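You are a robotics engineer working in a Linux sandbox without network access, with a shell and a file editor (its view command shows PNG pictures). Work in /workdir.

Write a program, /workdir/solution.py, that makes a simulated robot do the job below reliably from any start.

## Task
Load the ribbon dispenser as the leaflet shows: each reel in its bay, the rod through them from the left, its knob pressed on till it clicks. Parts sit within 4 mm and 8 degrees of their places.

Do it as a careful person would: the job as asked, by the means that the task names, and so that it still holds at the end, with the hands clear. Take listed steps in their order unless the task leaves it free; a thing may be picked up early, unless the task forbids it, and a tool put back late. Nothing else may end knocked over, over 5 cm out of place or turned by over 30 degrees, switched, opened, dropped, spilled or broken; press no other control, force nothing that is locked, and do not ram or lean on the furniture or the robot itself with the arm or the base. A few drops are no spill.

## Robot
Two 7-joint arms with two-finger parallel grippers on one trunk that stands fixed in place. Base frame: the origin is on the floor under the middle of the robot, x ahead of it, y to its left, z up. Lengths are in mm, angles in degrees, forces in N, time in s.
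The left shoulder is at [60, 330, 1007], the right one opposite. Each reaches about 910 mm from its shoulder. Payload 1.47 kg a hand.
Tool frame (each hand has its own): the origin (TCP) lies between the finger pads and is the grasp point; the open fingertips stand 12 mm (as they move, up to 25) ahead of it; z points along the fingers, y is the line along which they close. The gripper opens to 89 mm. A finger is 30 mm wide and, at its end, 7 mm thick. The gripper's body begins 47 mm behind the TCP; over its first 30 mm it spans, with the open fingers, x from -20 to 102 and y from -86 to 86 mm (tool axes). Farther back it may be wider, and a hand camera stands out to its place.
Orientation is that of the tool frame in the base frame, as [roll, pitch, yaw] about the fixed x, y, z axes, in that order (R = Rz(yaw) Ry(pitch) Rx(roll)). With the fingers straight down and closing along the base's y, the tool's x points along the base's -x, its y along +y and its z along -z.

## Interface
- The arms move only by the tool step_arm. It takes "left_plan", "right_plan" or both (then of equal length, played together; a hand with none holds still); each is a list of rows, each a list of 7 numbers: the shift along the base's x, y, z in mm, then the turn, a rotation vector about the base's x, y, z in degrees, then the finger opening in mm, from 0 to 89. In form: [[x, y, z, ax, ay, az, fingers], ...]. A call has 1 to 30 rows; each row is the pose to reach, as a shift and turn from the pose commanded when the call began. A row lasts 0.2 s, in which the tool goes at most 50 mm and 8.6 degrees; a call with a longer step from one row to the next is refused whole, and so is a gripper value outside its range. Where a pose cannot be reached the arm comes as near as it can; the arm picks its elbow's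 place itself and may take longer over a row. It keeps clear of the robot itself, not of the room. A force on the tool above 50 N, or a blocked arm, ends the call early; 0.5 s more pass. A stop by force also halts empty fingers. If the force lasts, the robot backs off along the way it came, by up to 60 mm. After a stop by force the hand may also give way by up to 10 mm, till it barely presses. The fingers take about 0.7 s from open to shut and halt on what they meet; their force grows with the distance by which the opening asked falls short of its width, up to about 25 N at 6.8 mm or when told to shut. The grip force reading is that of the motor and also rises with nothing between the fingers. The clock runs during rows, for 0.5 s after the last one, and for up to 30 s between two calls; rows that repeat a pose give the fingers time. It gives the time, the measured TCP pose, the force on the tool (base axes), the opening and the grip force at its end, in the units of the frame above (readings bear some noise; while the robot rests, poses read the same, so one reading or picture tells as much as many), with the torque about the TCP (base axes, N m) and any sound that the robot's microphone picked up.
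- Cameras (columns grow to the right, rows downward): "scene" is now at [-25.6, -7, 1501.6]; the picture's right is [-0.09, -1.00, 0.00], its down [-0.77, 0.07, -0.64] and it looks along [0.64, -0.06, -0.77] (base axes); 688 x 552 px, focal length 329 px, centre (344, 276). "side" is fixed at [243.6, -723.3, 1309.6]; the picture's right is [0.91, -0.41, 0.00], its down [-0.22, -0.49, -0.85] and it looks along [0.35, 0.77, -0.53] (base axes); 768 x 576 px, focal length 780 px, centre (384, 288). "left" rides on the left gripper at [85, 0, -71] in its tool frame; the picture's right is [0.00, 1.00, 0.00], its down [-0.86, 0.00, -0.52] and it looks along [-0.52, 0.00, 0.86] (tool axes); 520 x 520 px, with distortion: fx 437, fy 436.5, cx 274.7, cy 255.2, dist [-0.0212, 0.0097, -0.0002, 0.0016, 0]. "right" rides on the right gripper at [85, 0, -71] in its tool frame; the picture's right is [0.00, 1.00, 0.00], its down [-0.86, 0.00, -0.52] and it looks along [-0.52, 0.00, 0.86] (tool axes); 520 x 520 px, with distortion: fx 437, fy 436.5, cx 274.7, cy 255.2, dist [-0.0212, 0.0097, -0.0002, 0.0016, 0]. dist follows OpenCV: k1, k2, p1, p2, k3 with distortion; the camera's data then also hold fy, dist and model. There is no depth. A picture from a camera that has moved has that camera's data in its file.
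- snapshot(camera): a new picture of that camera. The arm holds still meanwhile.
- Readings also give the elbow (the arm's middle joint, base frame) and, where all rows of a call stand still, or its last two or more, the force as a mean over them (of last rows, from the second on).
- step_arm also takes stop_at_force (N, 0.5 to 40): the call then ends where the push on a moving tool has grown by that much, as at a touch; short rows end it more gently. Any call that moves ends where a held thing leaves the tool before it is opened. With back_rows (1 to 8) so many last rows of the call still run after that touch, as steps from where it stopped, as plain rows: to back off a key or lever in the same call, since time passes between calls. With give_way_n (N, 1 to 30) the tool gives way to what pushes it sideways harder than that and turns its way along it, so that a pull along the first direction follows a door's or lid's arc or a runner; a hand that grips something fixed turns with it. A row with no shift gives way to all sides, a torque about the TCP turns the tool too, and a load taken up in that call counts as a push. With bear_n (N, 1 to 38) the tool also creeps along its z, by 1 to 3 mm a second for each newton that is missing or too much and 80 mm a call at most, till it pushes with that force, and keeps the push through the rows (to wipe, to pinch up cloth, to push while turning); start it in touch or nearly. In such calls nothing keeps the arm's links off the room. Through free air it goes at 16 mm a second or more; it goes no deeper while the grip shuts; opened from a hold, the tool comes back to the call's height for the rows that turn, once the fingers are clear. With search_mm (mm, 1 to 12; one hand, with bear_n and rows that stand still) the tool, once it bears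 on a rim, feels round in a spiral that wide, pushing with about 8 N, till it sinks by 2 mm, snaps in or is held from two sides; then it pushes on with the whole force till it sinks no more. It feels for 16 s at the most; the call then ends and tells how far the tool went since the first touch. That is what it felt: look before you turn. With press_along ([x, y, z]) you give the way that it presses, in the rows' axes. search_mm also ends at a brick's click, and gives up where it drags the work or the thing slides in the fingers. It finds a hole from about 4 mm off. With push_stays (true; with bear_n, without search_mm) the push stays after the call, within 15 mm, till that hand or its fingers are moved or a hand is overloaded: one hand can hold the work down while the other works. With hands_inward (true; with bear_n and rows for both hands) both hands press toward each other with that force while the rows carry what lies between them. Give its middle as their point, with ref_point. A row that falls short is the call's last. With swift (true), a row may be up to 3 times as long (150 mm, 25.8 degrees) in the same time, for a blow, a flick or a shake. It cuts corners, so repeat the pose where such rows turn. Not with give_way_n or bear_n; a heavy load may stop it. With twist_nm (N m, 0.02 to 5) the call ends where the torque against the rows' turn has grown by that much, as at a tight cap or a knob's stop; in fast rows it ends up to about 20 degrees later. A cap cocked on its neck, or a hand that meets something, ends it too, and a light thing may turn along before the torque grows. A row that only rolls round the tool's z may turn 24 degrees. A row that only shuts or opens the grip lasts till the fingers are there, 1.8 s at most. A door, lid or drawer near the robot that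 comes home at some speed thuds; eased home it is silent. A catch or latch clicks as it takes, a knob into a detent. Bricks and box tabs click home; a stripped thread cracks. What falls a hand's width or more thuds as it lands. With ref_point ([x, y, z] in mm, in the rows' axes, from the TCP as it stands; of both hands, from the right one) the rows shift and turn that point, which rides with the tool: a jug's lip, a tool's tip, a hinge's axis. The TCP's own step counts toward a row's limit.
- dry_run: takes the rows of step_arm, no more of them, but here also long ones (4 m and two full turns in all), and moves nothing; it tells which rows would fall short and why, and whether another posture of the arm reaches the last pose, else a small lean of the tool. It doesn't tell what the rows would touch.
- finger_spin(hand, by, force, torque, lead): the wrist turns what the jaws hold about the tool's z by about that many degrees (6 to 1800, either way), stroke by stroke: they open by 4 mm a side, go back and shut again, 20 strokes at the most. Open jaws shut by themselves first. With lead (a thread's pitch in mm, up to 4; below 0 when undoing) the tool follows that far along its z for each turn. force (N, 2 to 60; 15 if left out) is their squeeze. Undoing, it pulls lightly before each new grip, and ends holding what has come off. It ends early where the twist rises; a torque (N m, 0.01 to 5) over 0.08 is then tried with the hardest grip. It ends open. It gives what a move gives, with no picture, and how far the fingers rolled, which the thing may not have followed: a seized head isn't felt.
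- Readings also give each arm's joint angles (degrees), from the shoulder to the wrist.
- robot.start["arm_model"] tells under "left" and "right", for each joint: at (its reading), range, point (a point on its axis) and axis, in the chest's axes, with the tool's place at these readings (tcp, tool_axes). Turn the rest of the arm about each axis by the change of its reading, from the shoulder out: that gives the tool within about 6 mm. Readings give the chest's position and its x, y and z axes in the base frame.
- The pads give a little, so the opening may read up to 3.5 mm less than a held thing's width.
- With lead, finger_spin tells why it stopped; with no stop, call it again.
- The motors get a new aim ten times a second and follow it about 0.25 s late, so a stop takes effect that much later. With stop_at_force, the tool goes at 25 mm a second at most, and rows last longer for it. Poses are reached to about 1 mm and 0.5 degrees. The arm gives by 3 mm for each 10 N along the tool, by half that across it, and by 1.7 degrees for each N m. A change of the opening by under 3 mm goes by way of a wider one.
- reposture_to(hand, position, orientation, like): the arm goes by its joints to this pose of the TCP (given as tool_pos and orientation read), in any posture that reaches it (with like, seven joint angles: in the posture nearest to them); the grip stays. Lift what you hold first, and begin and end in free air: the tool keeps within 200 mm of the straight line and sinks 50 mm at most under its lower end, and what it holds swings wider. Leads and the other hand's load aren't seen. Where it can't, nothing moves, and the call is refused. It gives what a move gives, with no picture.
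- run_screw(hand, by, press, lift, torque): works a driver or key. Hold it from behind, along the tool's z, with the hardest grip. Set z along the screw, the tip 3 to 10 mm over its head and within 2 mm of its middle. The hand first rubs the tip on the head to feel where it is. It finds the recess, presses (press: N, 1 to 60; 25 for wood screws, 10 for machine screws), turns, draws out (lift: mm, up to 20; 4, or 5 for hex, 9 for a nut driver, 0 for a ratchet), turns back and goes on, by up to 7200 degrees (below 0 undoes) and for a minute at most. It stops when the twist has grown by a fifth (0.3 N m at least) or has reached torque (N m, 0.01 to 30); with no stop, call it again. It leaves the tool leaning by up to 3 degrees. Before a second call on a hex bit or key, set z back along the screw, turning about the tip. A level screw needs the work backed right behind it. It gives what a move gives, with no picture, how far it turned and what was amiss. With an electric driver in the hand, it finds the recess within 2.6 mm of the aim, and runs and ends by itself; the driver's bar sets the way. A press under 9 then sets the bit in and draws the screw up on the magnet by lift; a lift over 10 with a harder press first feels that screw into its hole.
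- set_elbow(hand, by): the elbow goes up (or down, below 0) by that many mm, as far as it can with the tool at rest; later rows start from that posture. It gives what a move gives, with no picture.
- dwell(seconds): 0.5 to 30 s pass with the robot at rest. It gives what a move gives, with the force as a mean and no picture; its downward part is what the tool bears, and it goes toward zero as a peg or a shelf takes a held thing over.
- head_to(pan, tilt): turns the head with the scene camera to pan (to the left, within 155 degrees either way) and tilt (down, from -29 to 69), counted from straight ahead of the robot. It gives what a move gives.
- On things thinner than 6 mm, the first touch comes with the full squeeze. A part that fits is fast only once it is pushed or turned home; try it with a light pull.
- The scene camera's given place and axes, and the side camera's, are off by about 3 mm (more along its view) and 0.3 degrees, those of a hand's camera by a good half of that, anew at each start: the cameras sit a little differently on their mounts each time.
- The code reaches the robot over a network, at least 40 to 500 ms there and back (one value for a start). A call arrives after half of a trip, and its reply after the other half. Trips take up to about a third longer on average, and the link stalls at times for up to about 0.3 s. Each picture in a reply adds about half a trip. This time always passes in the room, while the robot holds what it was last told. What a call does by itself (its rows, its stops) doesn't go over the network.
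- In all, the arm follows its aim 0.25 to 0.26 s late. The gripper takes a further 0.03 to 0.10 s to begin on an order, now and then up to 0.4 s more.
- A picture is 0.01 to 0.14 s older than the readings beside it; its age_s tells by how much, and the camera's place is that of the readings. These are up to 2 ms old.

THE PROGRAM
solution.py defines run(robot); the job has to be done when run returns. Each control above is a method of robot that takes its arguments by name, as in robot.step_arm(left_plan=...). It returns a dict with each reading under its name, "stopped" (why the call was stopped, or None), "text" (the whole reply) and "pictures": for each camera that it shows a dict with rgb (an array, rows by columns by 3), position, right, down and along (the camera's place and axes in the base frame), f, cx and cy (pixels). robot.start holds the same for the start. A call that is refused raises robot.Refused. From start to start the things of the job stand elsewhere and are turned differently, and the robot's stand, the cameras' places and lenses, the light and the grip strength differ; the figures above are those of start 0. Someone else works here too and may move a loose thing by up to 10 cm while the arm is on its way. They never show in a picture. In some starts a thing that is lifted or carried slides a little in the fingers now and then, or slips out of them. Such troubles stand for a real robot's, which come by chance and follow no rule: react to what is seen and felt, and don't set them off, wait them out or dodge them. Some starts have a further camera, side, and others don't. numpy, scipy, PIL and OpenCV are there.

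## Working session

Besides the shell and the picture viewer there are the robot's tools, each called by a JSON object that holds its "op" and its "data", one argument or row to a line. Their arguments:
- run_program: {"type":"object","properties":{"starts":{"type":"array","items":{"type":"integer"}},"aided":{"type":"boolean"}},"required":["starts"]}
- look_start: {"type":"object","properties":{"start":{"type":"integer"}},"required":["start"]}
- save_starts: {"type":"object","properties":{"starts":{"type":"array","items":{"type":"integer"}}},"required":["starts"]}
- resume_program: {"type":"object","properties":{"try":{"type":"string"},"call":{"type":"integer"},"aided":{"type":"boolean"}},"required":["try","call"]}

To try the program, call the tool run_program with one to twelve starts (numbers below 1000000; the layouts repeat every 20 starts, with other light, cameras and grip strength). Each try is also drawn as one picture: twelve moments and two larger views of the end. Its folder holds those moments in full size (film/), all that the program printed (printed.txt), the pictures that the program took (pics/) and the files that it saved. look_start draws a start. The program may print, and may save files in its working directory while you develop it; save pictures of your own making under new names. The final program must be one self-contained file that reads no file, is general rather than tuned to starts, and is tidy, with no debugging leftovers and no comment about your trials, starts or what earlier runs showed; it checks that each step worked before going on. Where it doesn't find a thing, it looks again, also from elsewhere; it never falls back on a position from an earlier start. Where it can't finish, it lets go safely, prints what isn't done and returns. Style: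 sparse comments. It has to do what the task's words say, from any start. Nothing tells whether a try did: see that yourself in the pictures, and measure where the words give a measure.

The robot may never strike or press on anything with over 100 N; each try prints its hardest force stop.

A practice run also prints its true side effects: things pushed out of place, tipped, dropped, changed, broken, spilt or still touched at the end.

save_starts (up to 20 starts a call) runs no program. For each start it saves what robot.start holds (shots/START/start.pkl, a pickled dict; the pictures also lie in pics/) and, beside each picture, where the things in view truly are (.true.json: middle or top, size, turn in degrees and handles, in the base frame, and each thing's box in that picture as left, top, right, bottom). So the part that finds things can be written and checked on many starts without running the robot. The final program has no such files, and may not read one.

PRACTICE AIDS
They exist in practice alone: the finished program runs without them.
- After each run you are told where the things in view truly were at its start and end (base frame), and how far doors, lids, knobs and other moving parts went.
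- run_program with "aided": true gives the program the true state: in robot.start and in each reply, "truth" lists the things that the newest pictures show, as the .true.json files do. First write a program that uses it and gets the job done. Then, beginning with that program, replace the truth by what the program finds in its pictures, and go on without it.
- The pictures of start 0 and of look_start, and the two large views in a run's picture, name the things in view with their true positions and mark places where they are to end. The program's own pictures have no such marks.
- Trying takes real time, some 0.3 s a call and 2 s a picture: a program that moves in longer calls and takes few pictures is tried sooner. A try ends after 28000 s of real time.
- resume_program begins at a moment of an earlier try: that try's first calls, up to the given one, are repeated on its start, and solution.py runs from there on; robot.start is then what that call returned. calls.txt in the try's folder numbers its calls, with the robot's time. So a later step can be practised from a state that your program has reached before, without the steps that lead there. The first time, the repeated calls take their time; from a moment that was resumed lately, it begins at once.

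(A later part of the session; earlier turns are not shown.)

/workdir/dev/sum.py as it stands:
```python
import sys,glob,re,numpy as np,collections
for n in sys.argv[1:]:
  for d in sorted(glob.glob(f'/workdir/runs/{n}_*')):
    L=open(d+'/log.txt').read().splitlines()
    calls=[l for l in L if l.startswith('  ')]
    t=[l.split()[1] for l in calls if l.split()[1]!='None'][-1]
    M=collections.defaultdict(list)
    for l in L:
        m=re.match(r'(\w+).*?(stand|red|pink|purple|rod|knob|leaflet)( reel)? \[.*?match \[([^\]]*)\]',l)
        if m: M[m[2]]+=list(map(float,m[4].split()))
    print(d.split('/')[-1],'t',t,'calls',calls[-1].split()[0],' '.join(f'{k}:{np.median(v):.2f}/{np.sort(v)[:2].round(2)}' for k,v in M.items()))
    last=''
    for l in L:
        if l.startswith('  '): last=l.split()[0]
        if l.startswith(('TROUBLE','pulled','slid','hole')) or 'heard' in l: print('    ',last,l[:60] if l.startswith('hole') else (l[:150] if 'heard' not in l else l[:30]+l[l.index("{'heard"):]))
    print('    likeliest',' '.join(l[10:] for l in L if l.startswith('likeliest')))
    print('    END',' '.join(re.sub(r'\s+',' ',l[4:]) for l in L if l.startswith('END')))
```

```bash
cd /workdir; sed -n 341,700p dev/p4_job.py
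```

```text
        return [Pose(spot + (body.grip[1] + 1) * Z - R @ grip.p, R) for R in turns if body is not self.rod]

    def unload(self, arm, spot=None):
        """Lays what the hand holds on the table."""
        body = arm.load
        if not body:
            return
        spot = self.free_spot() if spot is None else spot
        self.track(body, self.snap(arm), 14)
        for pose in self.on_side(body, spot, body.local) + self.on_end(body, spot, body.local):
            if arm.reaches(pose, 0.5) and self.fits(body, pose, 0) and self.clear(self.points(arm, pose + 10 * Z), 2):
                self.travel(arm, pose + 15 * Z)
                if arm.feel(-11 * Z):
                    arm.feel(-8 * Z, 1.8, 0.6)
                arm.release()
                return self.withdraw(arm)
        raise Trouble(f'there is no place to put the {body.name} down')

    def fetch(self, body, arms, uses):
        """Has one of arms hold a part for one of its uses, if need be by way of the table; gives both."""
        for _ in range(4):
            spot = None
            if not body.carrier:
                view = self.examine(body, arms[0])
                if not any(self.pick(arm, body, view, uses) for arm in arms):
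                    spot = self.free_spot()
                    if not any(self.pick(arm, body, view, functools.partial(lay, body, spot))
                               for lay in (self.on_side, self.on_end) for arm in self.nearest(body.pose.p)):
                        self.tried.clear()
                        break
            arm = body.carrier
            for n, pose in enumerate(uses(body.local) if arm in arms else []):
                if arm.reaches(pose, 0.5) and self.fits(body, pose, 0):
                    return arm, n
            self.unload(arm, spot)
        raise Trouble(f'no hand can grip the {body.name}')

    def examine(self, body, hand):
        """Finds a part; of the knob, also the end with the hole."""
        arm, view = self.locate(body, hand)
        for _ in range(2 if body is self.knob else 0):
            pose = body.pose
            close = self.look(arm, pose.p, pose.yaw if arm.sense * pose.axis[1] < 0 else pose.yaw + 180, 190, 48)
            if not self.search(body, close, pose.p) or size(pose.p - body.pose.p) > 14:
                raise Trouble('the knob is not where it was')
            fit([body], [view, close])
            self.face_knob(close)
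            if abs(body.pose.axis @ close.pose.R[:, 2]) > 0.4:
                break
        return view

    def face_knob(self, view):
        """Tells the knob's two ends apart; gives whether they were the other way round."""
        knob = self.knob
        wrong = (view.hole(knob) > 0) != (knob.pose.axis @ (view.pose.p - knob.pose.p) > 0)
        if wrong:
            knob.pose = knob.pose @ flat((0, 0, 0), 180)
        dev_note(f'hole {view.hole(knob):.2f}', knob, view)  #DEV
        return wrong


class Job(Workplace):
    def prepare(self):
        for arm in self.arms:
            arm.fingers(89)
            arm.straighten()
        for pan, tilt in ((0, 52), (-12, 46), (12, 58)):
            self.link('head_to', pan=pan, tilt=tilt)
            self.survey()
            for spot in self.overview.spots(self.stand, self.middle, 350, 2):
                if self.overview.find_leaflet(self.leaflet, spot + 150 * X):
                    dev_note('leaflet', self.leaflet, self.overview)  #DEV
                    self.stand.pose = flat((*spot[:2], TABLE), -90)
                    return
        raise Trouble('the stand and its leaflet were not found')

    def handy(self):
        return abs(wrap(self.stand.pose.yaw + 90)) < 20 and self.stretch(self.stand.pose.p) < 715

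    def set_stand(self):
        """Brings the stand where both hands reach it, with its left end to the left."""
        stand = self.stand
        near = self.nearest(stand.pose.p)[0]
        self.calibrate(near)
        cells, room = self.room(stand)
        foot = lattice(np.linspace(-68, 68, 9), np.linspace(-42, 42, 5), [0])
        if not self.handy() or room(stand.pose @ foot).min() < 15:
            space = room(cells[:, None] + flat((0, 0, 0), -90) @ foot).min(1)
            worth = (3 * np.minimum(space, 30) + np.minimum(space, 70) - 0.2 * size(cells - stand.pose.p)
                     - 2 * np.maximum(self.stretch(cells) - 650, 0))
            self.carry_stand(flat(cells[worth.argmax()], -90), lambda pose: room(pose @ foot).min())
            if not self.other(near).camera.rough:
                self.verify()
        self.calibrate(self.other(near))
        if not self.handy():
            raise Trouble('the stand is not in its working place')

    def carry_stand(self, place, space):
        stand, family = self.stand, [self.stand, *self.loaded()]
        goals = place, flat(place.p, stand.pose.yaw + wrap(place.yaw - stand.pose.yaw) / 3)
        for goal, tilt, arm, end in itertools.product(goals, (0, 15, -15), self.nearest(stand.pose.p), (180, 0)):
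            grip = Pose(43 * Z, tool(end, tilt))
            if all(arm.reaches(pose @ grip + up * Z, spare) and self.clear(pose @ grip @ hand_points(89), 5, family)
                   for pose in (stand.pose, goal) for up, spare in ((0, 0.8), (75, 0.4))):
                break
        else:
            raise Trouble('no hand can carry the stand')
        self.unload(arm)
        self.park(self.other(arm))
        arm.opening, target = 89, goal @ grip
        self.travel(arm, stand.pose @ grip + 75 * Z)
        self.follow(stand, self.snap(arm))
        arm.move(stand.pose @ grip + 35 * Z)
        if not arm.feel(-35 * Z, 5, 4):
            raise Trouble('the fingers met something at the stand')
        arm.settle(stand.pose @ grip, 1.0)
        arm.take(stand, 60)
        way = arm.path(arm.aim, target)
        lift = 8 if min(space(pose @ stand.local) for pose in way) > 10 else 75
        if all(self.clear(self.points(arm, pose + lift * Z), 3) for pose in way):
            arm.move(arm.aim + lift * Z, target + lift * Z, target + 8 * Z)
        else:
            self.travel(arm, target + 8 * Z)
        self.let_go(arm, 14)

    def let_go(self, arm, depth):
        """Lowers what the hand holds till it touches down, and leaves it there."""
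        body = arm.load
        arm.feel(-depth * Z, 3, 1.5)
        arm.release()
        body.drop()
        self.withdraw(arm)

    def refit(self, arm):
        """Measures the held part and the stand in one new picture."""
        view = self.snap(arm)
        self.measure_load(arm, view)
        self.follow(self.stand, view)
        return view

    def load_reel(self, reel):
        stand = self.stand

        def seats(grip):
            return [placing(grip, stand.pose @ reel.place.p + Z, side * np.sign(grip.axis[0]) * stand.pose.axis)
                    for side in (-1, 1)]

        arm, side = self.fetch(reel, self.arms[::-1], seats)
        self.travel(arm, seats(reel.local)[side] + 62 * Z)
        for aside in (0, 0.7, -0.7):
            self.refit(arm)
            along = stand.pose.axis
            arm.settle(seats(reel.local)[side] + 50 * Z + -reel.place.p[0] / 15 * along, 1.0)
            entered = arm.feel(-27 * Z, 3, 3)
            if entered:
                self.refit(arm)
            goal = seats(reel.local)[side] + aside * along
            for height, depth in ((21, 3), (18, 3.5)):
                if entered:
                    arm.settle(goal + height * Z, 0.9, along)
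                    entered = arm.feel(-depth * Z, 2.5, 0.5)
            if entered and arm.feel(-10 * Z, 4, 1.5):
                arm.feel(-6 * Z, 2.5, 0.6)
            if (stand.pose.inv() @ reel.pose.p)[2] < SEAT + 5:
                arm.release(stand)
                arm.move(arm.aim + 75 * Z)
                return self.verify(arm)
            arm.move(arm.aim + 25 * Z, goal + 62 * Z)
        raise Trouble(f'the {reel.name} does not go into its bay')

    def seated(self, part, view):
        part.local = part.place
        seen = self.track(part, view)
        askew = between(part.local.axis, part.place.axis)
        dev_note(f'verify {askew:.1f}', part, view)  #DEV
        return seen and size(part.local.p - part.place.p) < 3.5 and askew < 6

    def verify(self, hand=None):
        """Finds the stand anew and checks what it holds; a part that is amiss in three views counts as loose."""
        doubtful = self.loaded()
        for side in range(3):
            view = self.locate(self.stand, hand, side)[1]
            doubtful = [part for part in doubtful if not self.seated(part, view)]
            if not doubtful:
                return
        for part in doubtful:
            part.ride(None)
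        raise Trouble('not in place: ' + ', '.join(part.name for part in doubtful))

    def thread_rod(self):
        stand, rod, arm, full = self.stand, self.rod, self.left, TIP - SHOULDER

        def entered(grip, depth):
            return placing(grip, self.on_axis(depth - WALL - TIP, HOLE - 0.5), stand.pose.axis)

        self.fetch(rod, [arm], lambda grip: [entered(grip, full + 2)] if grip.axis[0] > 0 else [])
        self.travel(arm, entered(rod.local, -18) + 50 * Z)
        self.measure_load(arm, self.snap(arm))
        sweep = [entered(rod.local, depth) + up * Z for depth in (-18, 60, full) for up in (0, 50)]
        self.follow(stand, self.look(self.right, self.on_axis(-70, 45), stand.pose.yaw + 145, 310, 38, sweep))
        self.travel(arm, entered(rod.local, -18), alone=False)
        own, view = self.snap(arm), self.snap(self.right)
        self.measure_load(arm, own)
        self.follow(stand, view)
        fit([rod], [view], (16, 6, 3))
        fit([rod], [own, view], (10, 5, 3, 2))
        dev_note('rod', rod, own, view)  #DEV
        if min(own.match(rod), view.match(rod)) < rod.sure:
            raise Trouble('the views of the rod disagree')
        depths = -6, 14, 55, 95, 112, full - 0.5
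        arm.settle(entered(rod.local, depths[0]), 0.5)
        for before, depth in zip(depths, depths[1:]):
            if not arm.feel((depth - before) * stand.pose.axis, 6, 2.5):
                raise Trouble('the rod met something on its way in')
            self.follow(stand, self.snap(self.right), 3)
            arm.settle(entered(rod.local, depth), 0.8)
        arm.release(stand)
        self.withdraw(arm)
        if not self.seated(rod, self.snap(self.right)):
            self.verify(self.right)

    def back_rod(self):
        """Sets the left hand's shut fingertips against the rod's head."""
        arm, along = self.left, self.stand.pose.axis
        self.unload(arm)
        stop = Pose(R=turn(self.stand.pose.R @ (-30 * Y)) @ tool(self.stand.pose.yaw + 90))
        finger = (0, 7 * np.sign(stop.R[:, 1] @ along), fingertip(0))
        stop.p = self.on_axis(-WALL - 2 * SHOULDER - 9) - stop.R @ finger
        arm.fingers(0)
        self.travel(arm, stop, alone=False)
        arm.settle(stop, 1.0)
        arm.feel(9.5 * along, 2.5, 1)

    def press_knob(self):
        stand, knob, arm = self.stand, self.knob, self.right

        def off_wall(grip, gap):
            return placing(grip, self.on_axis(WALL + 12 + gap, knob.place.p[2]), -stand.pose.axis)

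        self.fetch(knob, [arm], lambda grip: [off_wall(grip, -2)])
        self.travel(arm, off_wall(knob.local, 30) + 45 * Z)
        if self.face_knob(self.refit(arm)):
            raise Trouble('the knob is held the wrong way round')
        self.travel(arm, off_wall(knob.local, 30))
        self.back_rod()
        self.refit(arm)
        along, self.link.clicked = stand.pose.axis, False
        arm.settle(off_wall(knob.local, 21), 0.5)
        if not arm.feel(-11 * along, 4, 1):
            raise Trouble('the knob does not slide onto the rod')
        for _ in range(14):
            if self.link.clicked or size(arm.read('ft_force')) > 22:
                break
            arm.feel(-2 * along, 20, 0.7)
        arm.relax()
        self.left.move(self.left.aim + -12 * along)
        for hand in self.arms:
            self.withdraw(hand)
        if knob.carrier is not stand:
            raise Trouble('the knob is not fast')

    def recover(self, afresh):
        """Draws the hands out and up and looks at the stand again; afresh also empties them."""
        for arm in self.arms:
            with contextlib.suppress(Trouble):
                arm.relax()
        for arm in self.arms:
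            if arm.load is self.stand:
                self.let_go(arm, arm.pose.p[2] - TABLE - 35)
            else:
                self.withdraw(arm)
        for arm in self.arms if afresh else []:
            self.unload(arm)
        if self.stand.local:
            self.verify()

    def remaining(self):
        """The steps that are still to do, in their order."""
        steps = [('finding the stand', self.prepare, self.stand.local),
                 ('setting the stand', self.set_stand, not any(arm.camera.rough for arm in self.arms) and self.handy())]
        steps += [(f'loading the {reel.name}', functools.partial(self.load_reel, reel), reel in self.loaded())
                  for reel in self.reels]
        steps += [('threading the rod', self.thread_rod, self.rod in self.loaded()),
                  ('pressing the knob on', self.press_knob, self.knob in self.loaded())]
        return [(name, step) for name, step, done in steps if not done]

    def work(self):
        failures, shaken = collections.Counter(), False
        while self.knob not in self.loaded():
            name, step = self.remaining()[0]
            try:
                if shaken:
                    self.recover(afresh=failures[name] in (3, 6))
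                    shaken = False
                else:
                    step()
            except Trouble as trouble:
                print(f'While {name}: {trouble}.')
                dev_trouble(trouble)  #DEV
                failures[name], shaken = failures[name] + 1, True
                if failures[name] > 7:
                    raise
        self.verify(self.right)

    def leave(self):
        """Empties and parks the hands, as far as that can be done."""
        for arm in self.arms:
            with contextlib.suppress(Trouble):
                self.withdraw(arm)
        for arm in self.arms:
            with contextlib.suppress(Trouble):
                self.unload(arm)
            with contextlib.suppress(Trouble):
                if arm.load:
                    self.let_go(arm, arm.pose.p[2] - TABLE)
                self.park(arm)


def run(robot):
    job = Job(robot)
    dev_start(job)  #DEV
    try:
        job.work()
        print('The dispenser is loaded.')
    except Trouble as trouble:
        print(f'Stopped, since {trouble}. Not done:', ', '.join(name for name, _ in job.remaining()) or 'the last check')
    job.leave()
    dev_end(job)  #DEV
```

{"op": "run_program", "data": {
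  "starts": [1,2,3,4],
  "aided": true
}}

```text
start 1: the program ran to its end; ended at 624 s after 311 calls; force stops 0; side effects: none; picture: runs/011_start1/film.png
truly, at the start (base frame, mm): ribbon dispenser stand middle [538.0, 12.0, 774.0], turned 77.0 degrees; satin ribbon reel middle [536.0, -290.0, 777.0], turned -169.0 degrees; satin ribbon reel middle [468.0, -303.0, 777.0], turned -169.0 degrees; satin ribbon reel middle [592.0, -279.0, 777.0], turned -169.0 degrees; dispenser rod middle [476.0, 249.0, 766.0], turned -60.0 degrees; rod knob middle [528.0, 202.0, 764.0], turned 85.0 degrees; rod rest middle [504.0, 244.0, 753.0], turned -93.0 degrees; spool cradle middle [524.0, -292.0, 752.0], turned 11.0 degrees; leaflet middle [734.0, 26.0, 873.0], turned -87.0 degrees; letter peg middle [425.0, 480.0, 767.0], turned -90.0 degrees; letter peg middle [480.0, 480.0, 767.0], turned -90.0 degrees; letter peg middle [370.0, 480.0, 767.0], turned -90.0 degrees; letter rack middle [425.0, 480.0, 750.0], turned -90.0 degrees
truly, at the end (base frame, mm): ribbon dispenser stand middle [530.0, 5.0, 774.0], turned -90.0 degrees; satin ribbon reel middle [530.0, 39.0, 789.0], turned -180.0 degrees; satin ribbon reel middle [530.0, 8.0, 789.0], turned -180.0 degrees; satin ribbon reel middle [530.0, -26.0, 789.0], turned -180.0 degrees; dispenser rod middle [530.0, 8.0, 791.0], turned -180.0 degrees; rod knob middle [530.0, -63.0, 791.0], turned 179.0 degrees; letter peg middle [370.0, 480.0, 767.0], turned -90.0 degrees; letter peg middle [425.0, 480.0, 767.0], turned -90.0 degrees; letter rack middle [425.0, 480.0, 750.0], turned -90.0 degrees; letter peg middle [480.0, 480.0, 767.0], turned -90.0 degrees; spool cradle middle [524.0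, -292.0, 752.0], turned 11.0 degrees; peg holder middle [425.0, 665.0, 758.0], turned -90.0 degrees; rod rest middle [503.0, 244.0, 753.0], turned -92.0 degrees; stamp handle middle [525.0, 665.0, 790.0], turned -90.0 degrees; handle rest middle [525.0, 665.0, 749.0], turned -90.0 degrees
The dispenser is loaded.

start 2: the program ran to its end; ended at 612 s after 297 calls; force stops 0; side effects: dispenser rod on the floor; picture: runs/011_start2/film.png
truly, at the start (base frame, mm): ribbon dispenser stand middle [617.0, 5.0, 774.0], turned -74.0 degrees; satin ribbon reel middle [596.0, -266.0, 777.0], turned 157.0 degrees; satin ribbon reel middle [533.0, -239.0, 777.0], turned 157.0 degrees; satin ribbon reel middle [648.0, -289.0, 777.0], turned 157.0 degrees; dispenser rod middle [555.0, 210.0, 766.0], turned -67.0 degrees; rod knob middle [600.0, 156.0, 764.0], turned 78.0 degrees; rod rest middle [582.0, 201.0, 753.0], turned -100.0 degrees; letter peg middle [475.0, 480.0, 767.0], turned -90.0 degrees; letter peg middle [420.0, 480.0, 767.0], turned -90.0 degrees; letter peg middle [530.0, 480.0, 767.0], turned -90.0 degrees; letter rack middle [475.0, 480.0, 750.0], turned -90.0 degrees
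truly, at the end (base frame, mm): ribbon dispenser stand middle [617.0, 2.0, 774.0], turned -75.0 degrees; satin ribbon reel middle [608.0, 35.0, 789.0], turned -165.0 degrees; satin ribbon reel middle [616.0, 7.0, 789.0], turned -165.0 degrees; satin ribbon reel middle [625.0, -27.0, 789.0], turned -165.0 degrees; dispenser rod middle [470.0, 16.0, 8.0], turned 79.0 degrees; rod knob middle [601.0, 156.0, 764.0], turned -12.0 degrees; letter peg middle [420.0, 480.0, 767.0], turned -90.0 degrees; letter peg middle [475.0, 480.0, 767.0], turned -90.0 degrees; letter rack middle [475.0, 480.0, 750.0], turned -90.0 degrees; letter peg middle [530.0, 480.0, 767.0], turned -90.0 degrees; peg holder middle [475.0, 665.0, 758.0], turned -90.0 degrees; spool cradle middle [585.0, -261.0, 752.0], turned -23.0 degrees; stamp handle middle [575.0, 665.0, 790.0], turned -90.0 degrees; handle rest middle [575.0, 665.0, 749.0], turned -90.0 degrees; rod rest middle [582.0, 201.0, 753.0], turned -100.0 degrees
While threading the rod: the views of the rod disagree.
While threading the rod: there is no place to put the rod down.
While threading the rod: there is no place to put the rod down.
While threading the rod: there is no place to put the rod down.
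While threading the rod: there is no place to put the rod down.
While threading the rod: there is no place to put the rod down.
While threading the rod: there is no place to put the rod down.
While threading the rod: there is no place to put the rod down.
Stopped, since there is no place to put the rod down. Not done: threading the rod, pressing the knob on

start 3: the program ran to its end; ended at 662 s after 305 calls; force stops 0; side effects: dispenser knob on the floor; picture: runs/011_start3/film.png
truly, at the start (base frame, mm): ribbon dispenser stand middle [702.0, 37.0, 774.0], turned 73.0 degrees; satin ribbon reel middle [679.0, -148.0, 777.0], turned -180.0 degrees; satin ribbon reel middle [610.0, -148.0, 777.0], turned -180.0 degrees; satin ribbon reel middle [736.0, -148.0, 777.0], turned -180.0 degrees; dispenser rod middle [667.0, 273.0, 766.0], turned -35.0 degrees; rod knob middle [734.0, 252.0, 764.0], turned 110.0 degrees; letter peg middle [520.0, 530.0, 767.0], turned -90.0 degrees; letter peg middle [575.0, 530.0, 767.0], turned -90.0 degrees; peg holder middle [575.0, 715.0, 758.0], turned -90.0 degrees; letter rack middle [575.0, 530.0, 750.0], turned -90.0 degrees; spool cradle middle [667.0, -148.0, 752.0], turned 0.0 degrees; letter peg middle [630.0, 530.0, 767.0], turned -90.0 degrees; letter peg middle [520.0, 900.0, 767.0], turned -90.0 degrees; stamp handle middle [675.0, 715.0, 790.0], turned -90.0 degrees; letter peg middle [575.0, 900.0, 767.0], turned -90.0 degrees; handle rest middle [675.0, 715.0, 749.0], turned -90.0 degrees
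truly, at the end (base frame, mm): ribbon dispenser stand middle [634.0, -1.0, 774.0], turned -90.0 degrees; satin ribbon reel middle [633.0, 33.0, 789.0], turned -170.0 degrees; satin ribbon reel middle [634.0, 3.0, 789.0], turned 0.0 degrees; satin ribbon reel middle [634.0, -32.0, 789.0], turned -156.0 degrees; dispenser rod middle [634.0, 3.0, 791.0], turned 0.0 degrees; rod knob middle [357.0, 421.0, 11.0], turned 20.0 degrees; letter peg middle [520.0, 530.0, 767.0], turned -90.0 degrees; letter peg middle [575.0, 530.0, 767.0], turned -90.0 degrees; letter rack middle [575.0, 530.0, 750.0], turned -90.0 degrees; letter peg middle [630.0, 530.0, 767.0], turned -90.0 degrees
While pressing the knob on: there is no place to put the knob down.
While pressing the knob on: there is no place to put the knob down.
While pressing the knob on: there is no place to put the knob down.
While pressing the knob on: there is no place to put the knob down.
While pressing the knob on: there is no place to put the knob down.
While pressing the knob on: there is no place to put the knob down.
While pressing the knob on: there is no place to put the knob down.
While pressing the knob on: there is no place to put the knob down.
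Stopped, since there is no place to put the knob down. Not done: pressing the knob on

start 4: the program ran to its end; ended at 1822 s after 616 calls; force stops 0; side effects: dispenser rod on the floor; picture: runs/011_start4/film.png
truly, at the start (base frame, mm): ribbon dispenser stand middle [637.0, -80.0, 774.0], turned -31.0 degrees; satin ribbon reel middle [632.0, -266.0, 777.0], turned 176.0 degrees; satin ribbon reel middle [563.0, -261.0, 777.0], turned 176.0 degrees; satin ribbon reel middle [689.0, -269.0, 777.0], turned 176.0 degrees; dispenser rod middle [622.0, 261.0, 766.0], turned -67.0 degrees; rod knob middle [668.0, 208.0, 764.0], turned 77.0 degrees; rod rest middle [649.0, 253.0, 753.0], turned -100.0 degrees; letter peg middle [470.0, 480.0, 767.0], turned -90.0 degrees; letter peg middle [525.0, 480.0, 767.0], turned -90.0 degrees
truly, at the end (base frame, mm): ribbon dispenser stand middle [619.0, -5.0, 774.0], turned -90.0 degrees; satin ribbon reel middle [619.0, 30.0, 788.0], turned 0.0 degrees; satin ribbon reel middle [619.0, -1.0, 789.0], turned -180.0 degrees; satin ribbon reel middle [619.0, -35.0, 789.0], turned 0.0 degrees; dispenser rod middle [413.0, -53.0, 8.0], turned 138.0 degrees; rod knob middle [668.0, 208.0, 764.0], turned 175.0 degrees; letter peg middle [470.0, 480.0, 767.0], turned -90.0 degrees; letter peg middle [525.0, 480.0, 767.0], turned -90.0 degrees; letter rack middle [525.0, 480.0, 750.0], turned -90.0 degrees; letter peg middle [580.0, 480.0, 767.0], turned -90.0 degrees; peg holder middle [525.0, 665.0, 758.0], turned -90.0 degrees; spool cradle middle [620.0, -265.0, 752.0], turned -4.0 degrees; stamp handle middle [625.0, 665.0, 790.0], turned -90.0 degrees; rod rest middle [649.0, 253.0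, 753.0], turned -100.0 degrees
While loading the red reel: the red reel slipped out of the fingers.
While threading the rod: the views of the rod disagree.
While threading the rod: the rod was not found.
While threading the rod: the rod was not found.
While threading the rod: the rod was not found.
While threading the rod: no hand can grip the rod.
While threading the rod: no hand can grip the rod.
While threading the rod: no hand can grip the rod.
While threading the rod: no hand can grip the rod.
Stopped, since no hand can grip the rod. Not done: threading the rod, pressing the knob on
```

```bash
cd /workdir; python dev/sum.py 011; cat dev/m.py
```

```text
011_start1 t 624.1 calls 311 leaflet:0.67/[0.67] stand:0.52/[0.23 0.43] red:0.63/[0.57 0.57] pink:0.70/[0.58 0.58] purple:0.67/[0.57 0.59] rod:0.61/[0.55 0.55] knob:0.68/[0.57 0.57]
     258 hole 0.46 knob [527.66 202.39 764.15] yaw 87.66 pitch -0.03 
     269 hole 0.89 knob [531.13 -86.38 835.18] yaw 90.45 pitch -0.53 
     289   289 569.1 right n3 [-0.  2. {'heard': 'snap'}
     295 pulled [69.51 -0.22 51.27] True
    likeliest [0.52 0.43] [1.55 1.3 ] [1.61 1.34] [0.63 1.19]
    END red reel [-34.02 -0.42 50.31] pink reel [-3.18 -0.19 49.85] purple reel [31.56 -0.09 49.6 ] rod [-66.47 0.29 50.96] knob [68.94 -0.24 52.25]
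011_start2 t 611.8 calls 297 leaflet:0.78/[0.78] stand:0.51/[0.25 0.39] red:0.62/[0.56 0.57] pink:0.68/[0.54 0.57] purple:0.64/[0.53 0.58] rod:0.14/[0.11 0.11]
     217 TROUBLE the views of the rod disagree
     231 TROUBLE there is no place to put the rod down
     241 TROUBLE there is no place to put the rod down
     247 TROUBLE there is no place to put the rod down
     257 TROUBLE there is no place to put the rod down
     267 TROUBLE there is no place to put the rod down
     273 TROUBLE there is no place to put the rod down
     283 TROUBLE there is no place to put the rod down
     295   295 607.2 left n3 [ 0.  0.  {'heard': 'thud'}
    likeliest [0.53 0.46] [1.65 1.41] [1.54 1.28]
    END red reel [-34.37 -0.25 49.8 ] pink reel [-4.72 -0.13 49.17] purple reel [30.72 -0.13 49.05]
011_start3 t 661.8 calls 305 leaflet:0.72/[0.72] stand:0.52/[0.22 0.43] red:0.60/[0.54 0.56] pink:0.68/[0.55 0.56] purple:0.65/[0.56 0.58] rod:0.54/[0.48 0.48] knob:0.70/[0.62 0.63]
     212 hole -0.13 knob [733.97 252.51 764.25] yaw 111.83 pitch -1.0
     227 TROUBLE there is no place to put the knob down
     239 TROUBLE there is no place to put the knob down
     249 TROUBLE there is no place to put the knob down
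     255 TROUBLE there is no place to put the knob down
     265 TROUBLE there is no place to put the knob down
     275 TROUBLE there is no place to put the knob down
     281 TROUBLE there is no place to put the knob down
     291 TROUBLE there is no place to put the knob down
     303   303 657.2 left n3 [ 0.  0.  {'heard': 'thud, thud'}
    likeliest [0.53 0.45] [1.57 1.32] [1.57 1.3 ]
    END red reel [-33.65 -0.46 50.26] pink reel [-2.61 0.14 49.47] purple reel [31.47 -0.16 49.84] rod [-66.73 0.05 51.55]
011_start4 t 1820.9 calls 616 leaflet:0.77/[0.77] stand:0.54/[0.16 0.47] red:0.67/[0.06 0.58] pink:0.72/[0.59 0.62] purple:0.71/[0.64 0.64] rod:0.22/[0. 0.]
     59   59 136.8 right n21 [-10.4 29{'heard': 'thud', 'stopped in row 14 (right hand)': 'the held thing left the tool; the commanded pose is now the measured one'}
     61 TROUBLE the red reel slipped out of the fingers
     286 TROUBLE the views of the rod disagree
     305   305 666.1 left n3 [ 0.  0.  {'heard': 'thud'}
     360 TROUBLE the rod was not found
     422 TROUBLE the rod was not found
     488 TROUBLE the rod was not found
     532 TROUBLE no hand can grip the rod
     594 TROUBLE no hand can grip the rod
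     605 TROUBLE no hand can grip the rod
     616 TROUBLE no hand can grip the rod
    likeliest [0.58 0.49] [1.69 1.46] [1.7  1.46]
    END red reel [-34.61 -0.05 48.82] pink reel [-3.94 -0.26 48.68] purple reel [30.35 0.03 48.72]
import sys,glob,cv2,numpy as np
d=glob.glob(f'/workdir/runs/{sys.argv[1]}')[0]
ims=[]
for p in sys.argv[2:]:
    f=sorted(glob.glob(d+'/'+p+'*'))
    f=[x for x in f if x.endswith(('png','jpg'))]
    if not f: print('no',p); continue
    im=cv2.imread(f[0]); s=520/im.shape[0]; im=cv2.resize(im,None,fx=s,fy=s,interpolation=cv2.INTER_AREA)[:520,:690]
    cv2.putText(im,f[0].split('/')[-1],(5,15),0,.5,(255,255,255),1); ims.append(im)
w=max(i.shape[1] for i in ims); c=3 if w<=520 and len(ims)!=4 else 2; c=min(c,len(ims)); r=(len(ims)+c-1)//c
S=np.zeros((520*r,w*c,3),np.uint8)
for k,i in enumerate(ims): S[520*(k//c):520*(k//c)+i.shape[0],w*(k%c):w*(k%c)+i.shape[1]]=i
cv2.imwrite('/workdir/v/a.png',S)
```

View /workdir/runs/011_start2/film.png

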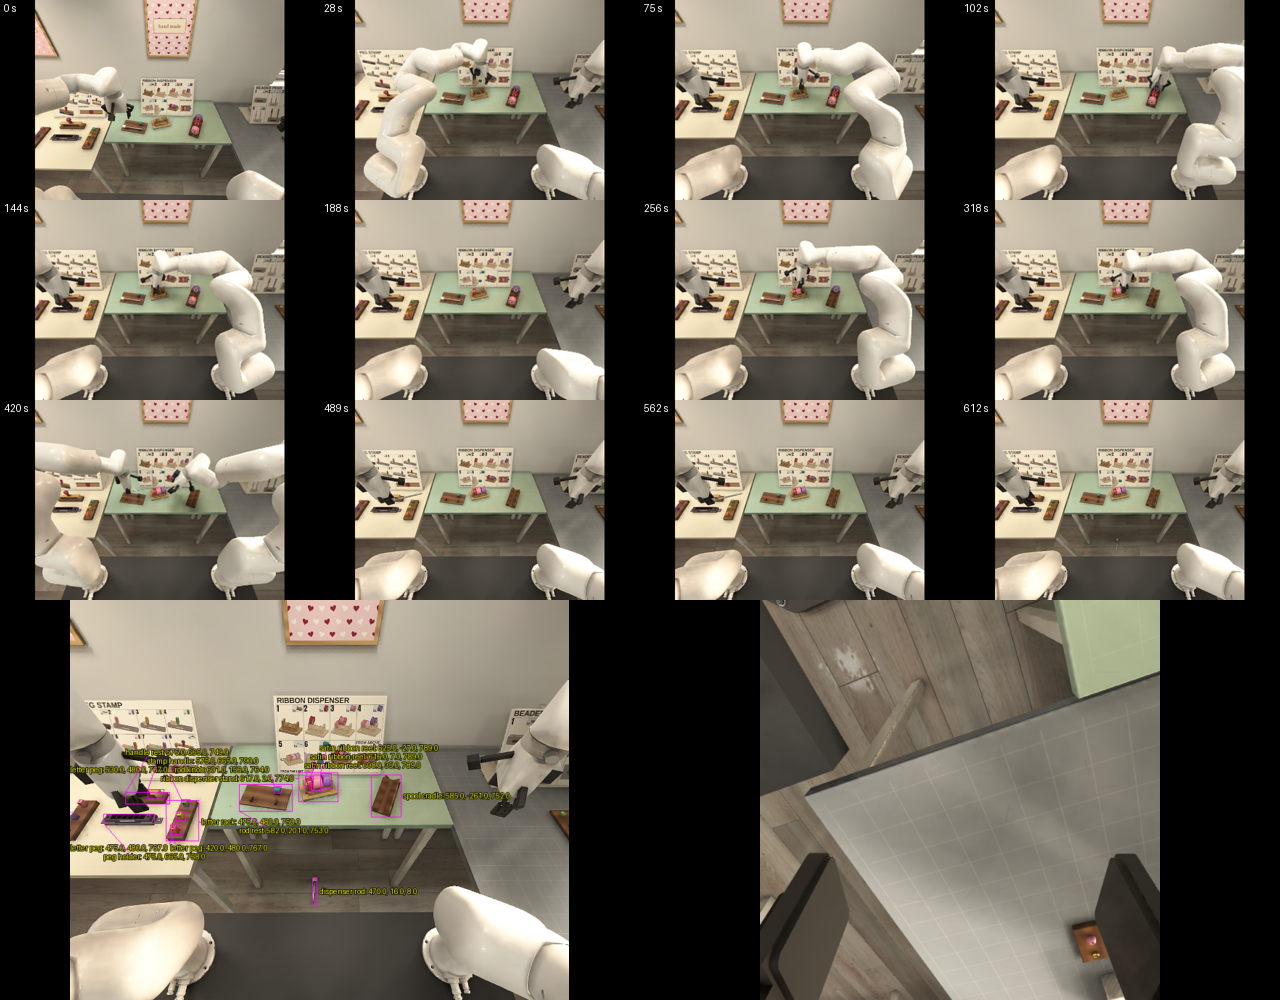

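```bash
cd /workdir; grep -n "" runs/011_start2/log.txt | awk -F: '{$1="";print}' | awk '/^  +19[0-9] /{f=1} f' | head -70 | cut -c1-230; ls runs/011_start2 | grep '^o2[0-3]'
```

```text
   190 None snapshot right {'taken'  ''} cpu 32
 track stand [617.42   2.73 740.  ] yaw -74.97 pitch -0.00 match [0.47]  ([617.0, 2.0, 774.0], -75.0, 0)
 track red reel [608.25  35.96 789.93] yaw -75.21 pitch 0.24 match [0.59] ('local', array([-34.47,  -0.23,  49.93]), array([57.29, -0.25,  0.24])) ([608.0, 35.0, 789.0], -165.0, 90)
 verify 0.3 red reel [608.25  35.96 789.93] yaw -75.21 pitch 0.24 match [0.59] ('local', array([-34.47,  -0.23,  49.93]), array([57.29, -0.25,  0.24])) ([608.0, 35.0, 789.0], -165.0, 90)
 track pink reel [616.18   7.09 788.98] yaw -75.15 pitch 0.36 match [0.68] ('local', array([-4.53, -0.07, 48.98]), array([57.29, -0.19,  0.36])) ([616.0, 7.0, 789.0], -165.0, 90)
 verify 0.4 pink reel [616.18   7.09 788.98] yaw -75.15 pitch 0.36 match [0.68] ('local', array([-4.53, -0.07, 48.98]), array([57.29, -0.19,  0.36])) ([616.0, 7.0, 789.0], -165.0, 90)
 track purple reel [625.27 -27.06 789.  ] yaw -75.20 pitch -0.14 match [0.65] ('local', array([30.81, -0.15, 49.  ]), array([57.3 , -0.24, -0.14])) ([625.0, -27.0, 789.0], -165.0, 90)
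 verify 0.3 purple reel [625.27 -27.06 789.  ] yaw -75.20 pitch -0.14 match [0.65] ('local', array([30.81, -0.15, 49.  ]), array([57.3 , -0.24, -0.14])) ([625.0, -27.0, 789.0], -165.0, 90)
   191 374.3 right n22 [-243.7 -461.5  139.1    0.8   -0.   -59.9   89. ]  -> [349.7, -430.1, 1030.4] F [-0.05, -0.25, -0.37] gap 88.7 J [-10 137 -84]  
   193 None snapshot scene {'taken'  ''} cpu 35
   194 380.1 left n14 [ 197.2 -177.9 -143.     0.7   -0.3  -60.1   89. ]  -> [547.1, 251.2, 886.6] F [0.46, -0.12, 0.12] gap 88.7 J [  12  119 -118]  
   196 None snapshot left {'taken'  ''} cpu 35
 search rod [565.62 272.27 766.34] yaw -99.34 pitch -0.08 match [0.77]  ([555.0, 210.0, 766.0], -67.0, 90)
   197 389.6 left n8 [ 19.5  28.1 -39.9  -0.7   0.4  30.7  44. ]  -> [566.3, 280.6, 846.8] F [-0.42, 0.33, -0.16] gap 43.5 J [  8 118 -92]  
   198 391.1 left n4 [  0.3  -0.5 -15.6   0.    0.    0.   44. ] 6 -> [566.8, 279.7, 831.0] F [-0.1, -0.3, -0.5] gap 43.5 J [  7 118 -92]  
   200 None snapshot left {'taken'  ''} cpu 41
 track rod [565.91 271.86 766.81] yaw -99.37 pitch -0.35 match [0.72]  ([555.0, 210.0, 766.0], -67.0, 90)
 pick rod [565.99 272.59 765.51] yaw -99.33 pitch -0.23 match [0.69 0.76]  ([555.0, 210.0, 766.0], -67.0, 90)
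   201 394.9 left n3 [  0.4   0.3 -16.8   0.   -0.    0.1  44. ]  -> [567.6, 280.0, 814.5] F [0.12, -0.07, -0.24] gap 43.5 J [  7 119 -91]  
   202 397.3 left n8 [ -0.4  -0.  -32.    0.    0.    0.   44. ] 4 -> [567.4, 280.5, 782.5] F [0.0, 0.1, 0.3] gap 43.5 J [  7 119 -90]  
   203 399.1 left n3 [0. 0. 0. 0. 0. 0. 0.]  -> [567.3, 280.1, 783.3] F [-0.25, -0.12, 0.02] gap 21.9 J [  7 119 -90]  
   204 401.2 left n7 [ 0.   0.  81.3  0.  -0.  -0.   0. ]  -> [567.5, 280.4, 864.6] F [-0.17, -0.04, -0.58] gap 21.9 J [  8 116 -92]  
   205 403.6 left n8 [ -6.6 -66.3  -5.   -0.3  -0.   24.4   0. ]  -> [560.6, 214.2, 858.8] F [-0.04, -0.16, -0.51] gap 21.9 J [  8 116 -60]  
   207 None snapshot left {'taken'  ''} cpu 42
 track rod [563.13 206.11 842.28] yaw -75.12 pitch 1.67 match [0.64] ('local', array([ 8.48, -0.37, 16.67]), array([57.28,  0.02, -1.37])) ([579.0, 145.0, 842.0], -6.0, 90)
   208 412.9 right n30 [ 162.5  290.   -97.9    3.5   35.1 -148.    89. ]  -> [511.9, -139.6, 932.4] F [-0.2, 0.5, 0.4] gap 88.7 J [ 19 120  78]  
   209 416.1 right n12 [ 31.   55.2 -18.6   5.   -0.5 -28.8  89. ]  -> [543.5, -84.9, 912.9] F [0.34, -0.34, 0.06] gap 88.7 J [ 22 126 100]  
   211 None snapshot right {'taken'  ''} cpu 43
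 track stand [617.28   2.52 740.  ] yaw -75.10 pitch -0.00 match [0.54]  ([617.0, 2.0, 774.0], -75.0, 0)
   212 419.6 left n4 [-0.   0.1  3.8  1.6  0.4 -0.2  0. ]  -> [560.3, 214.1, 863.1] F [-0.1, -0.34, -0.44] gap 21.9 J [  8 115 -59]  
   213 422.6 left n11 [  0.1   0.  -54.6   0.    0.    0.    0. ] 6 -> [560.6, 214.2, 808.2] F [0.6, -0.2, -0.5] gap 21.9 J [  7 118 -58]  
   215 None snapshot left {'taken'  ''} cpu 43
   217 None snapshot right {'taken'  ''} cpu 43
 track rod [562.95 206.49 791.19] yaw -75.03 pitch -0.00 match [0.68] ('local', array([ 8.43, -0.3 , 16.73]), array([57.28, -0.07, -1.2 ])) ([579.0, 145.0, 789.0], 59.0, 91)
 track stand [617.32   2.55 740.  ] yaw -75.14 pitch -0.00 match [0.54]  ([617.0, 2.0, 774.0], -75.0, 0)
 rod rod [560.26 215.09 791.68] yaw -59.65 pitch -16.24 match [0.11 0.62] ('local', array([-0.58,  0.09, 16.43]), array([ 53.35, -14.57,  14.98])) ([579.0, 145.0, 789.0], 59.0, 91)
 TROUBLE the views of the rod disagree
   218 428.1 left n3 [-0.1  0.1 -0.3 -0.  -0.2 -0.   0. ]  -> [560.5, 214.2, 808.1] F [-0.11, 0.05, -0.73] gap 21.9 J [  7 118 -58]  
   219 429.5 right n3 [ 0.1 -0.1 -0.4  0.  -0.1  0.  89. ]  -> [543.5, -85.0, 912.9] F [-0.1, -0.03, 0.11] gap 88.7 J [ 22 126 100]  
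   220 431.6 left n7 [ 0.   0.  84.1 -0.  -0.   0.   0. ]  -> [560.4, 214.4, 892.1] F [-0.02, 0.08, -0.22] gap 21.9 J [  8 113 -59]  
   221 436.2 left n18 [-210.5  215.7  137.9   -1.2   -0.1    5.1    0. ]  -> [349.8, 429.7, 1030.6] F [0.02, -0.03, -0.76] gap 21.9 J [ -9 137 -83]  
   222 443.1 right n30 [ 32.   73.1 -13.9 -14.6 -21.7 150.6  89. ]  -> [574.6, -11.1, 899.5] F [0.7, 0.3, -0.4] gap 88.7 J [31 67  1]  
   223 448.6 right n23 [18.3 41.9 -8.  12.1 -0.9 87.1 89. ]  -> [593.7, 30.1, 891.4] F [0.38, -0.11, 0.24] gap 88.7 J [ 47  74 -78]  
   225 None snapshot right {'taken'  ''} cpu 44
 track stand [617.18   2.86 740.  ] yaw -74.99 pitch -0.00 match [0.48]  ([617.0, 2.0, 774.0], -75.0, 0)
 track red reel [608.05  36.02 789.84] yaw -75.06 pitch 0.21 match [0.63] ('local', array([-34.4 ,  -0.24,  49.84]), array([57.3 , -0.06,  0.21])) ([608.0, 35.0, 789.0], -165.0, 90)
 verify 0.2 red reel [608.05  36.02 789.84] yaw -75.06 pitch 0.21 match [0.63] ('local', array([-34.4 ,  -0.24,  49.84]), array([57.3 , -0.06,  0.21])) ([608.0, 35.0, 789.0], -165.0, 90)
 track pink reel [615.73   7.48 789.38] yaw -75.18 pitch 0.20 match [0.69] ('local', array([-4.84, -0.2 , 49.38]), array([57.3 , -0.19,  0.2 ])) ([616.0, 7.0, 789.0], -165.0, 90)
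 verify 0.3 pink reel [615.73   7.48 789.38] yaw -75.18 pitch 0.20 match [0.69] ('local', array([-4.84, -0.2 , 49.38]), array([57.3 , -0.19,  0.2 ])) ([616.0, 7.0, 789.0], -165.0, 90)
 track purple reel [624.79 -26.56 789.41] yaw -75.08 pitch -0.30 match [0.66] ('local', array([30.39, -0.27, 49.41]), array([57.29, -0.09, -0.3 ])) ([625.0, -27.0, 789.0], -165.0, 90)
 verify 0.3 purple reel [624.79 -26.56 789.41] yaw -75.08 pitch -0.30 match [0.66] ('local', array([30.39, -0.27, 49.41]), array([57.29, -0.09, -0.3 ])) ([625.0, -27.0, 789.0], -165.0, 90)
   226 458.2 right n22 [-243.7 -460.   138.8    0.9    0.1  -59.8   89. ]  -> [349.6, -429.8, 1030.2] F [-0.19, -0.26, -0.19] gap 88.7 J [  23  137 -104]  
   227 459.8 reposture_to   cpu 47
   229 None snapshot scene {'taken'  ''} cpu 47
   231 None snapshot left {'taken'  ''} cpu 47
 track rod [ 349.39  435.48 1007.77] yaw -56.06 pitch -13.45 match [0.12] ('local', array([-5.54, -1.66, 22.75]), array([ 54.22, -13.14,  13.05])) ([375.0, 362.0, 1012.0], 46.0, 90)
 TROUBLE there is no place to put the rod down
   232 464.8 left n3 [-0.1 -0.2  0.2  0.1  0.1  0.1  0. ]  -> [349.8, 429.6, 1030.5] F [-0.27, 0.64, -0.37] gap 21.9 J [ -9 137 -83]  
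   233 466.1 right n3 [ 0.   0.1  0.2 -0.  -0.1  0.1 89. ]  -> [350.3, -429.6, 1029.7] F [-0.17, 0.29, 0.07] gap 88.7 J [  2 137 -89]  
   234 471.5 right n22 [ 243.3  459.9 -138.7   -0.7    0.1   60.    89. ]  -> [592.8, 29.8, 891.3] F [0.26, 0.0, 0.13] gap 88.7 J [ 26  74 -86]  
   236 None snapshot right {'taken'  ''} cpu 48
 track stand [617.25   2.82 740.  ] yaw -75.02 pitch -0.00 match [0.46]  ([617.0, 2.0, 774.0], -75.0, 0)
 track red reel [608.21  35.9  789.73] yaw -75.12 pitch 0.31 match [0.62] ('local', array([-34.29,  -0.18,  49.73]), array([57.29, -0.1 ,  0.31])) ([608.0, 35.0, 789.0], -165.0, 90)
 verify 0.3 red reel [608.21  35.9  789.73] yaw -75.12 pitch 0.31 match [0.62] ('local', array([-34.29,  -0.18,  49.73]), array([57.29, -0.1 ,  0.31])) ([608.0, 35.0, 789.0], -165.0, 90)
 track pink reel [615.97   7.24 789.09] yaw -75.16 pitch 0.28 match [0.69] ('local', array([-4.6 , -0.09, 49.09]), array([57.29, -0.13,  0.28])) ([616.0, 7.0, 789.0], -165.0, 90)
 verify 0.3 pink reel [615.97   7.24 789.09] yaw -75.16 pitch 0.28 match [0.69] ('local', array([-4.6 , -0.09, 49.09]), array([57.29, -0.13,  0.28])) ([616.0, 7.0, 789.0], -165.0, 90)
 track purple reel [624.97 -26.76 789.19] yaw -75.17 pitch -0.31 match [0.64] ('local', array([30.57, -0.18, 49.19]), array([57.29, -0.14, -0.31])) ([625.0, -27.0, 789.0], -165.0, 90)
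 verify 0.3 purple reel [624.97 -26.76 789.19] yaw -75.17 pitch -0.31 match [0.64] ('local', array([30.57, -0.18, 49.19]), array([57.29, -0.14, -0.31])) ([625.0, -27.0, 789.0], -165.0, 90)
   237 481.0 right n22 [-243.2 -460.   138.8    0.9   -0.2  -60.    89. ]  -> [350.0, -429.6, 1030.8] F [-0.26, -0.17, 0.29] gap 88.7 J [  2 137 -90]  
   239 None snapshot scene {'taken'  ''} cpu 50
o200_065_track_rod.jpg
o200_066_pick_rod.jpg
o200_067_pick_rod.jpg
o207_068_track_rod.jpg
o211_069_track_stand.jpg
o217_070_track_rod.jpg
o217_071_track_stand.jpg
o217_072_rod_rod.jpg
o217_073_rod_rod.jpg
o225_074_track_stand.jpg
o225_075_track_red.jpg
o225_076_verify_red.jpg
o225_077_track_pink.jpg
o225_078_verify_pink.jpg
o225_079_track_purple.jpg
o225_080_verify_purple.jpg
o229_room.png
o231_081_track_rod.jpg
o236_082_track_stand.jpg
o236_083_track_red.jpg
o236_084_verify_red.jpg
o236_085_track_pink.jpg
o236_086_verify_pink.jpg
o236_087_track_purple.jpg
o236_088_verify_purple.jpg
o239_room.png
```

```bash
cd /workdir; python dev/m.py 011_start2 o217_070 o217_072 o217_073 o231_081
```

```text
(no output)
```

View /workdir/v/a.png

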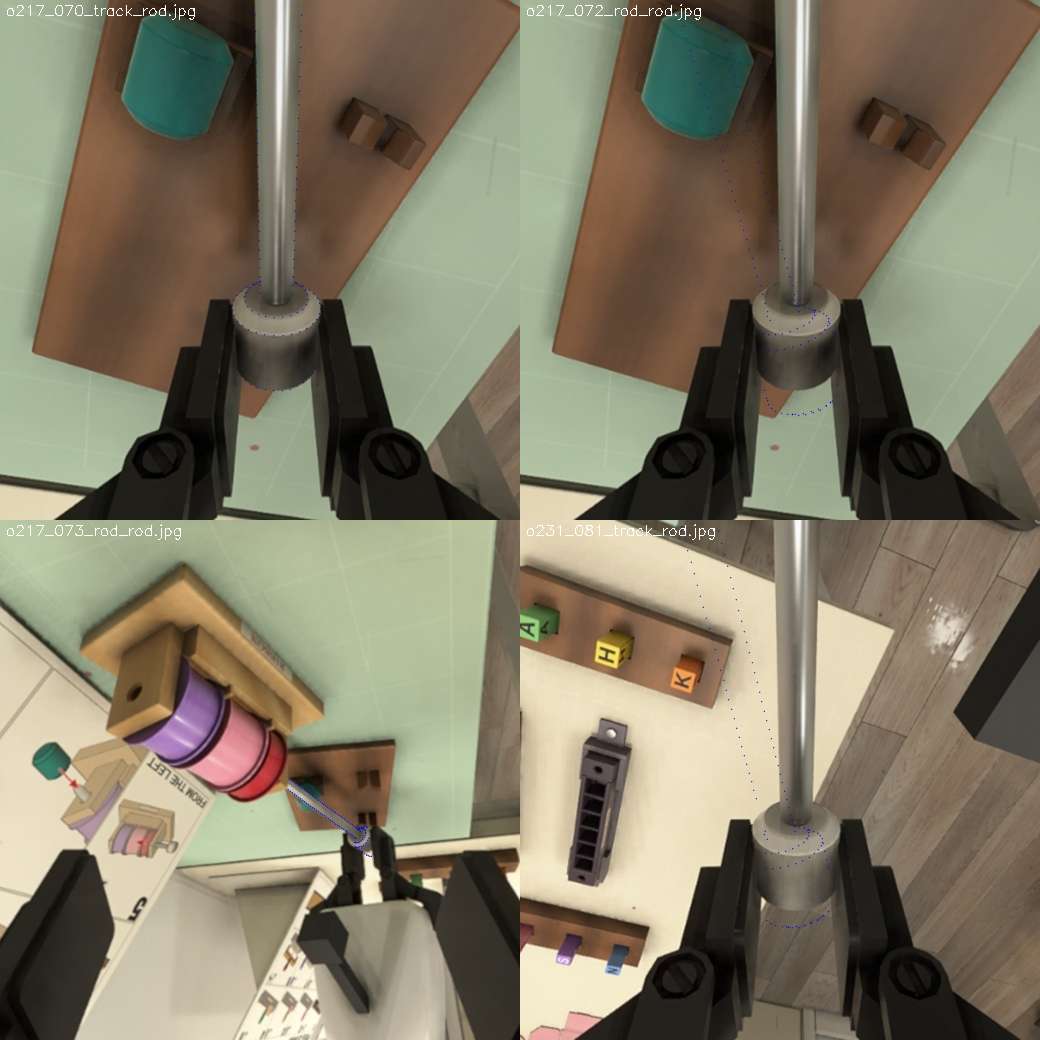

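```bash
cd /workdir; awk '/^  +205 /{f=1} f' runs/011_start3/log.txt | head -48 | cut -c1-210; python dev/m.py 011_start3 o212 o216_ o219_ o225_room o227_
```

```text
no o216_
no o219_
no o225_room
```

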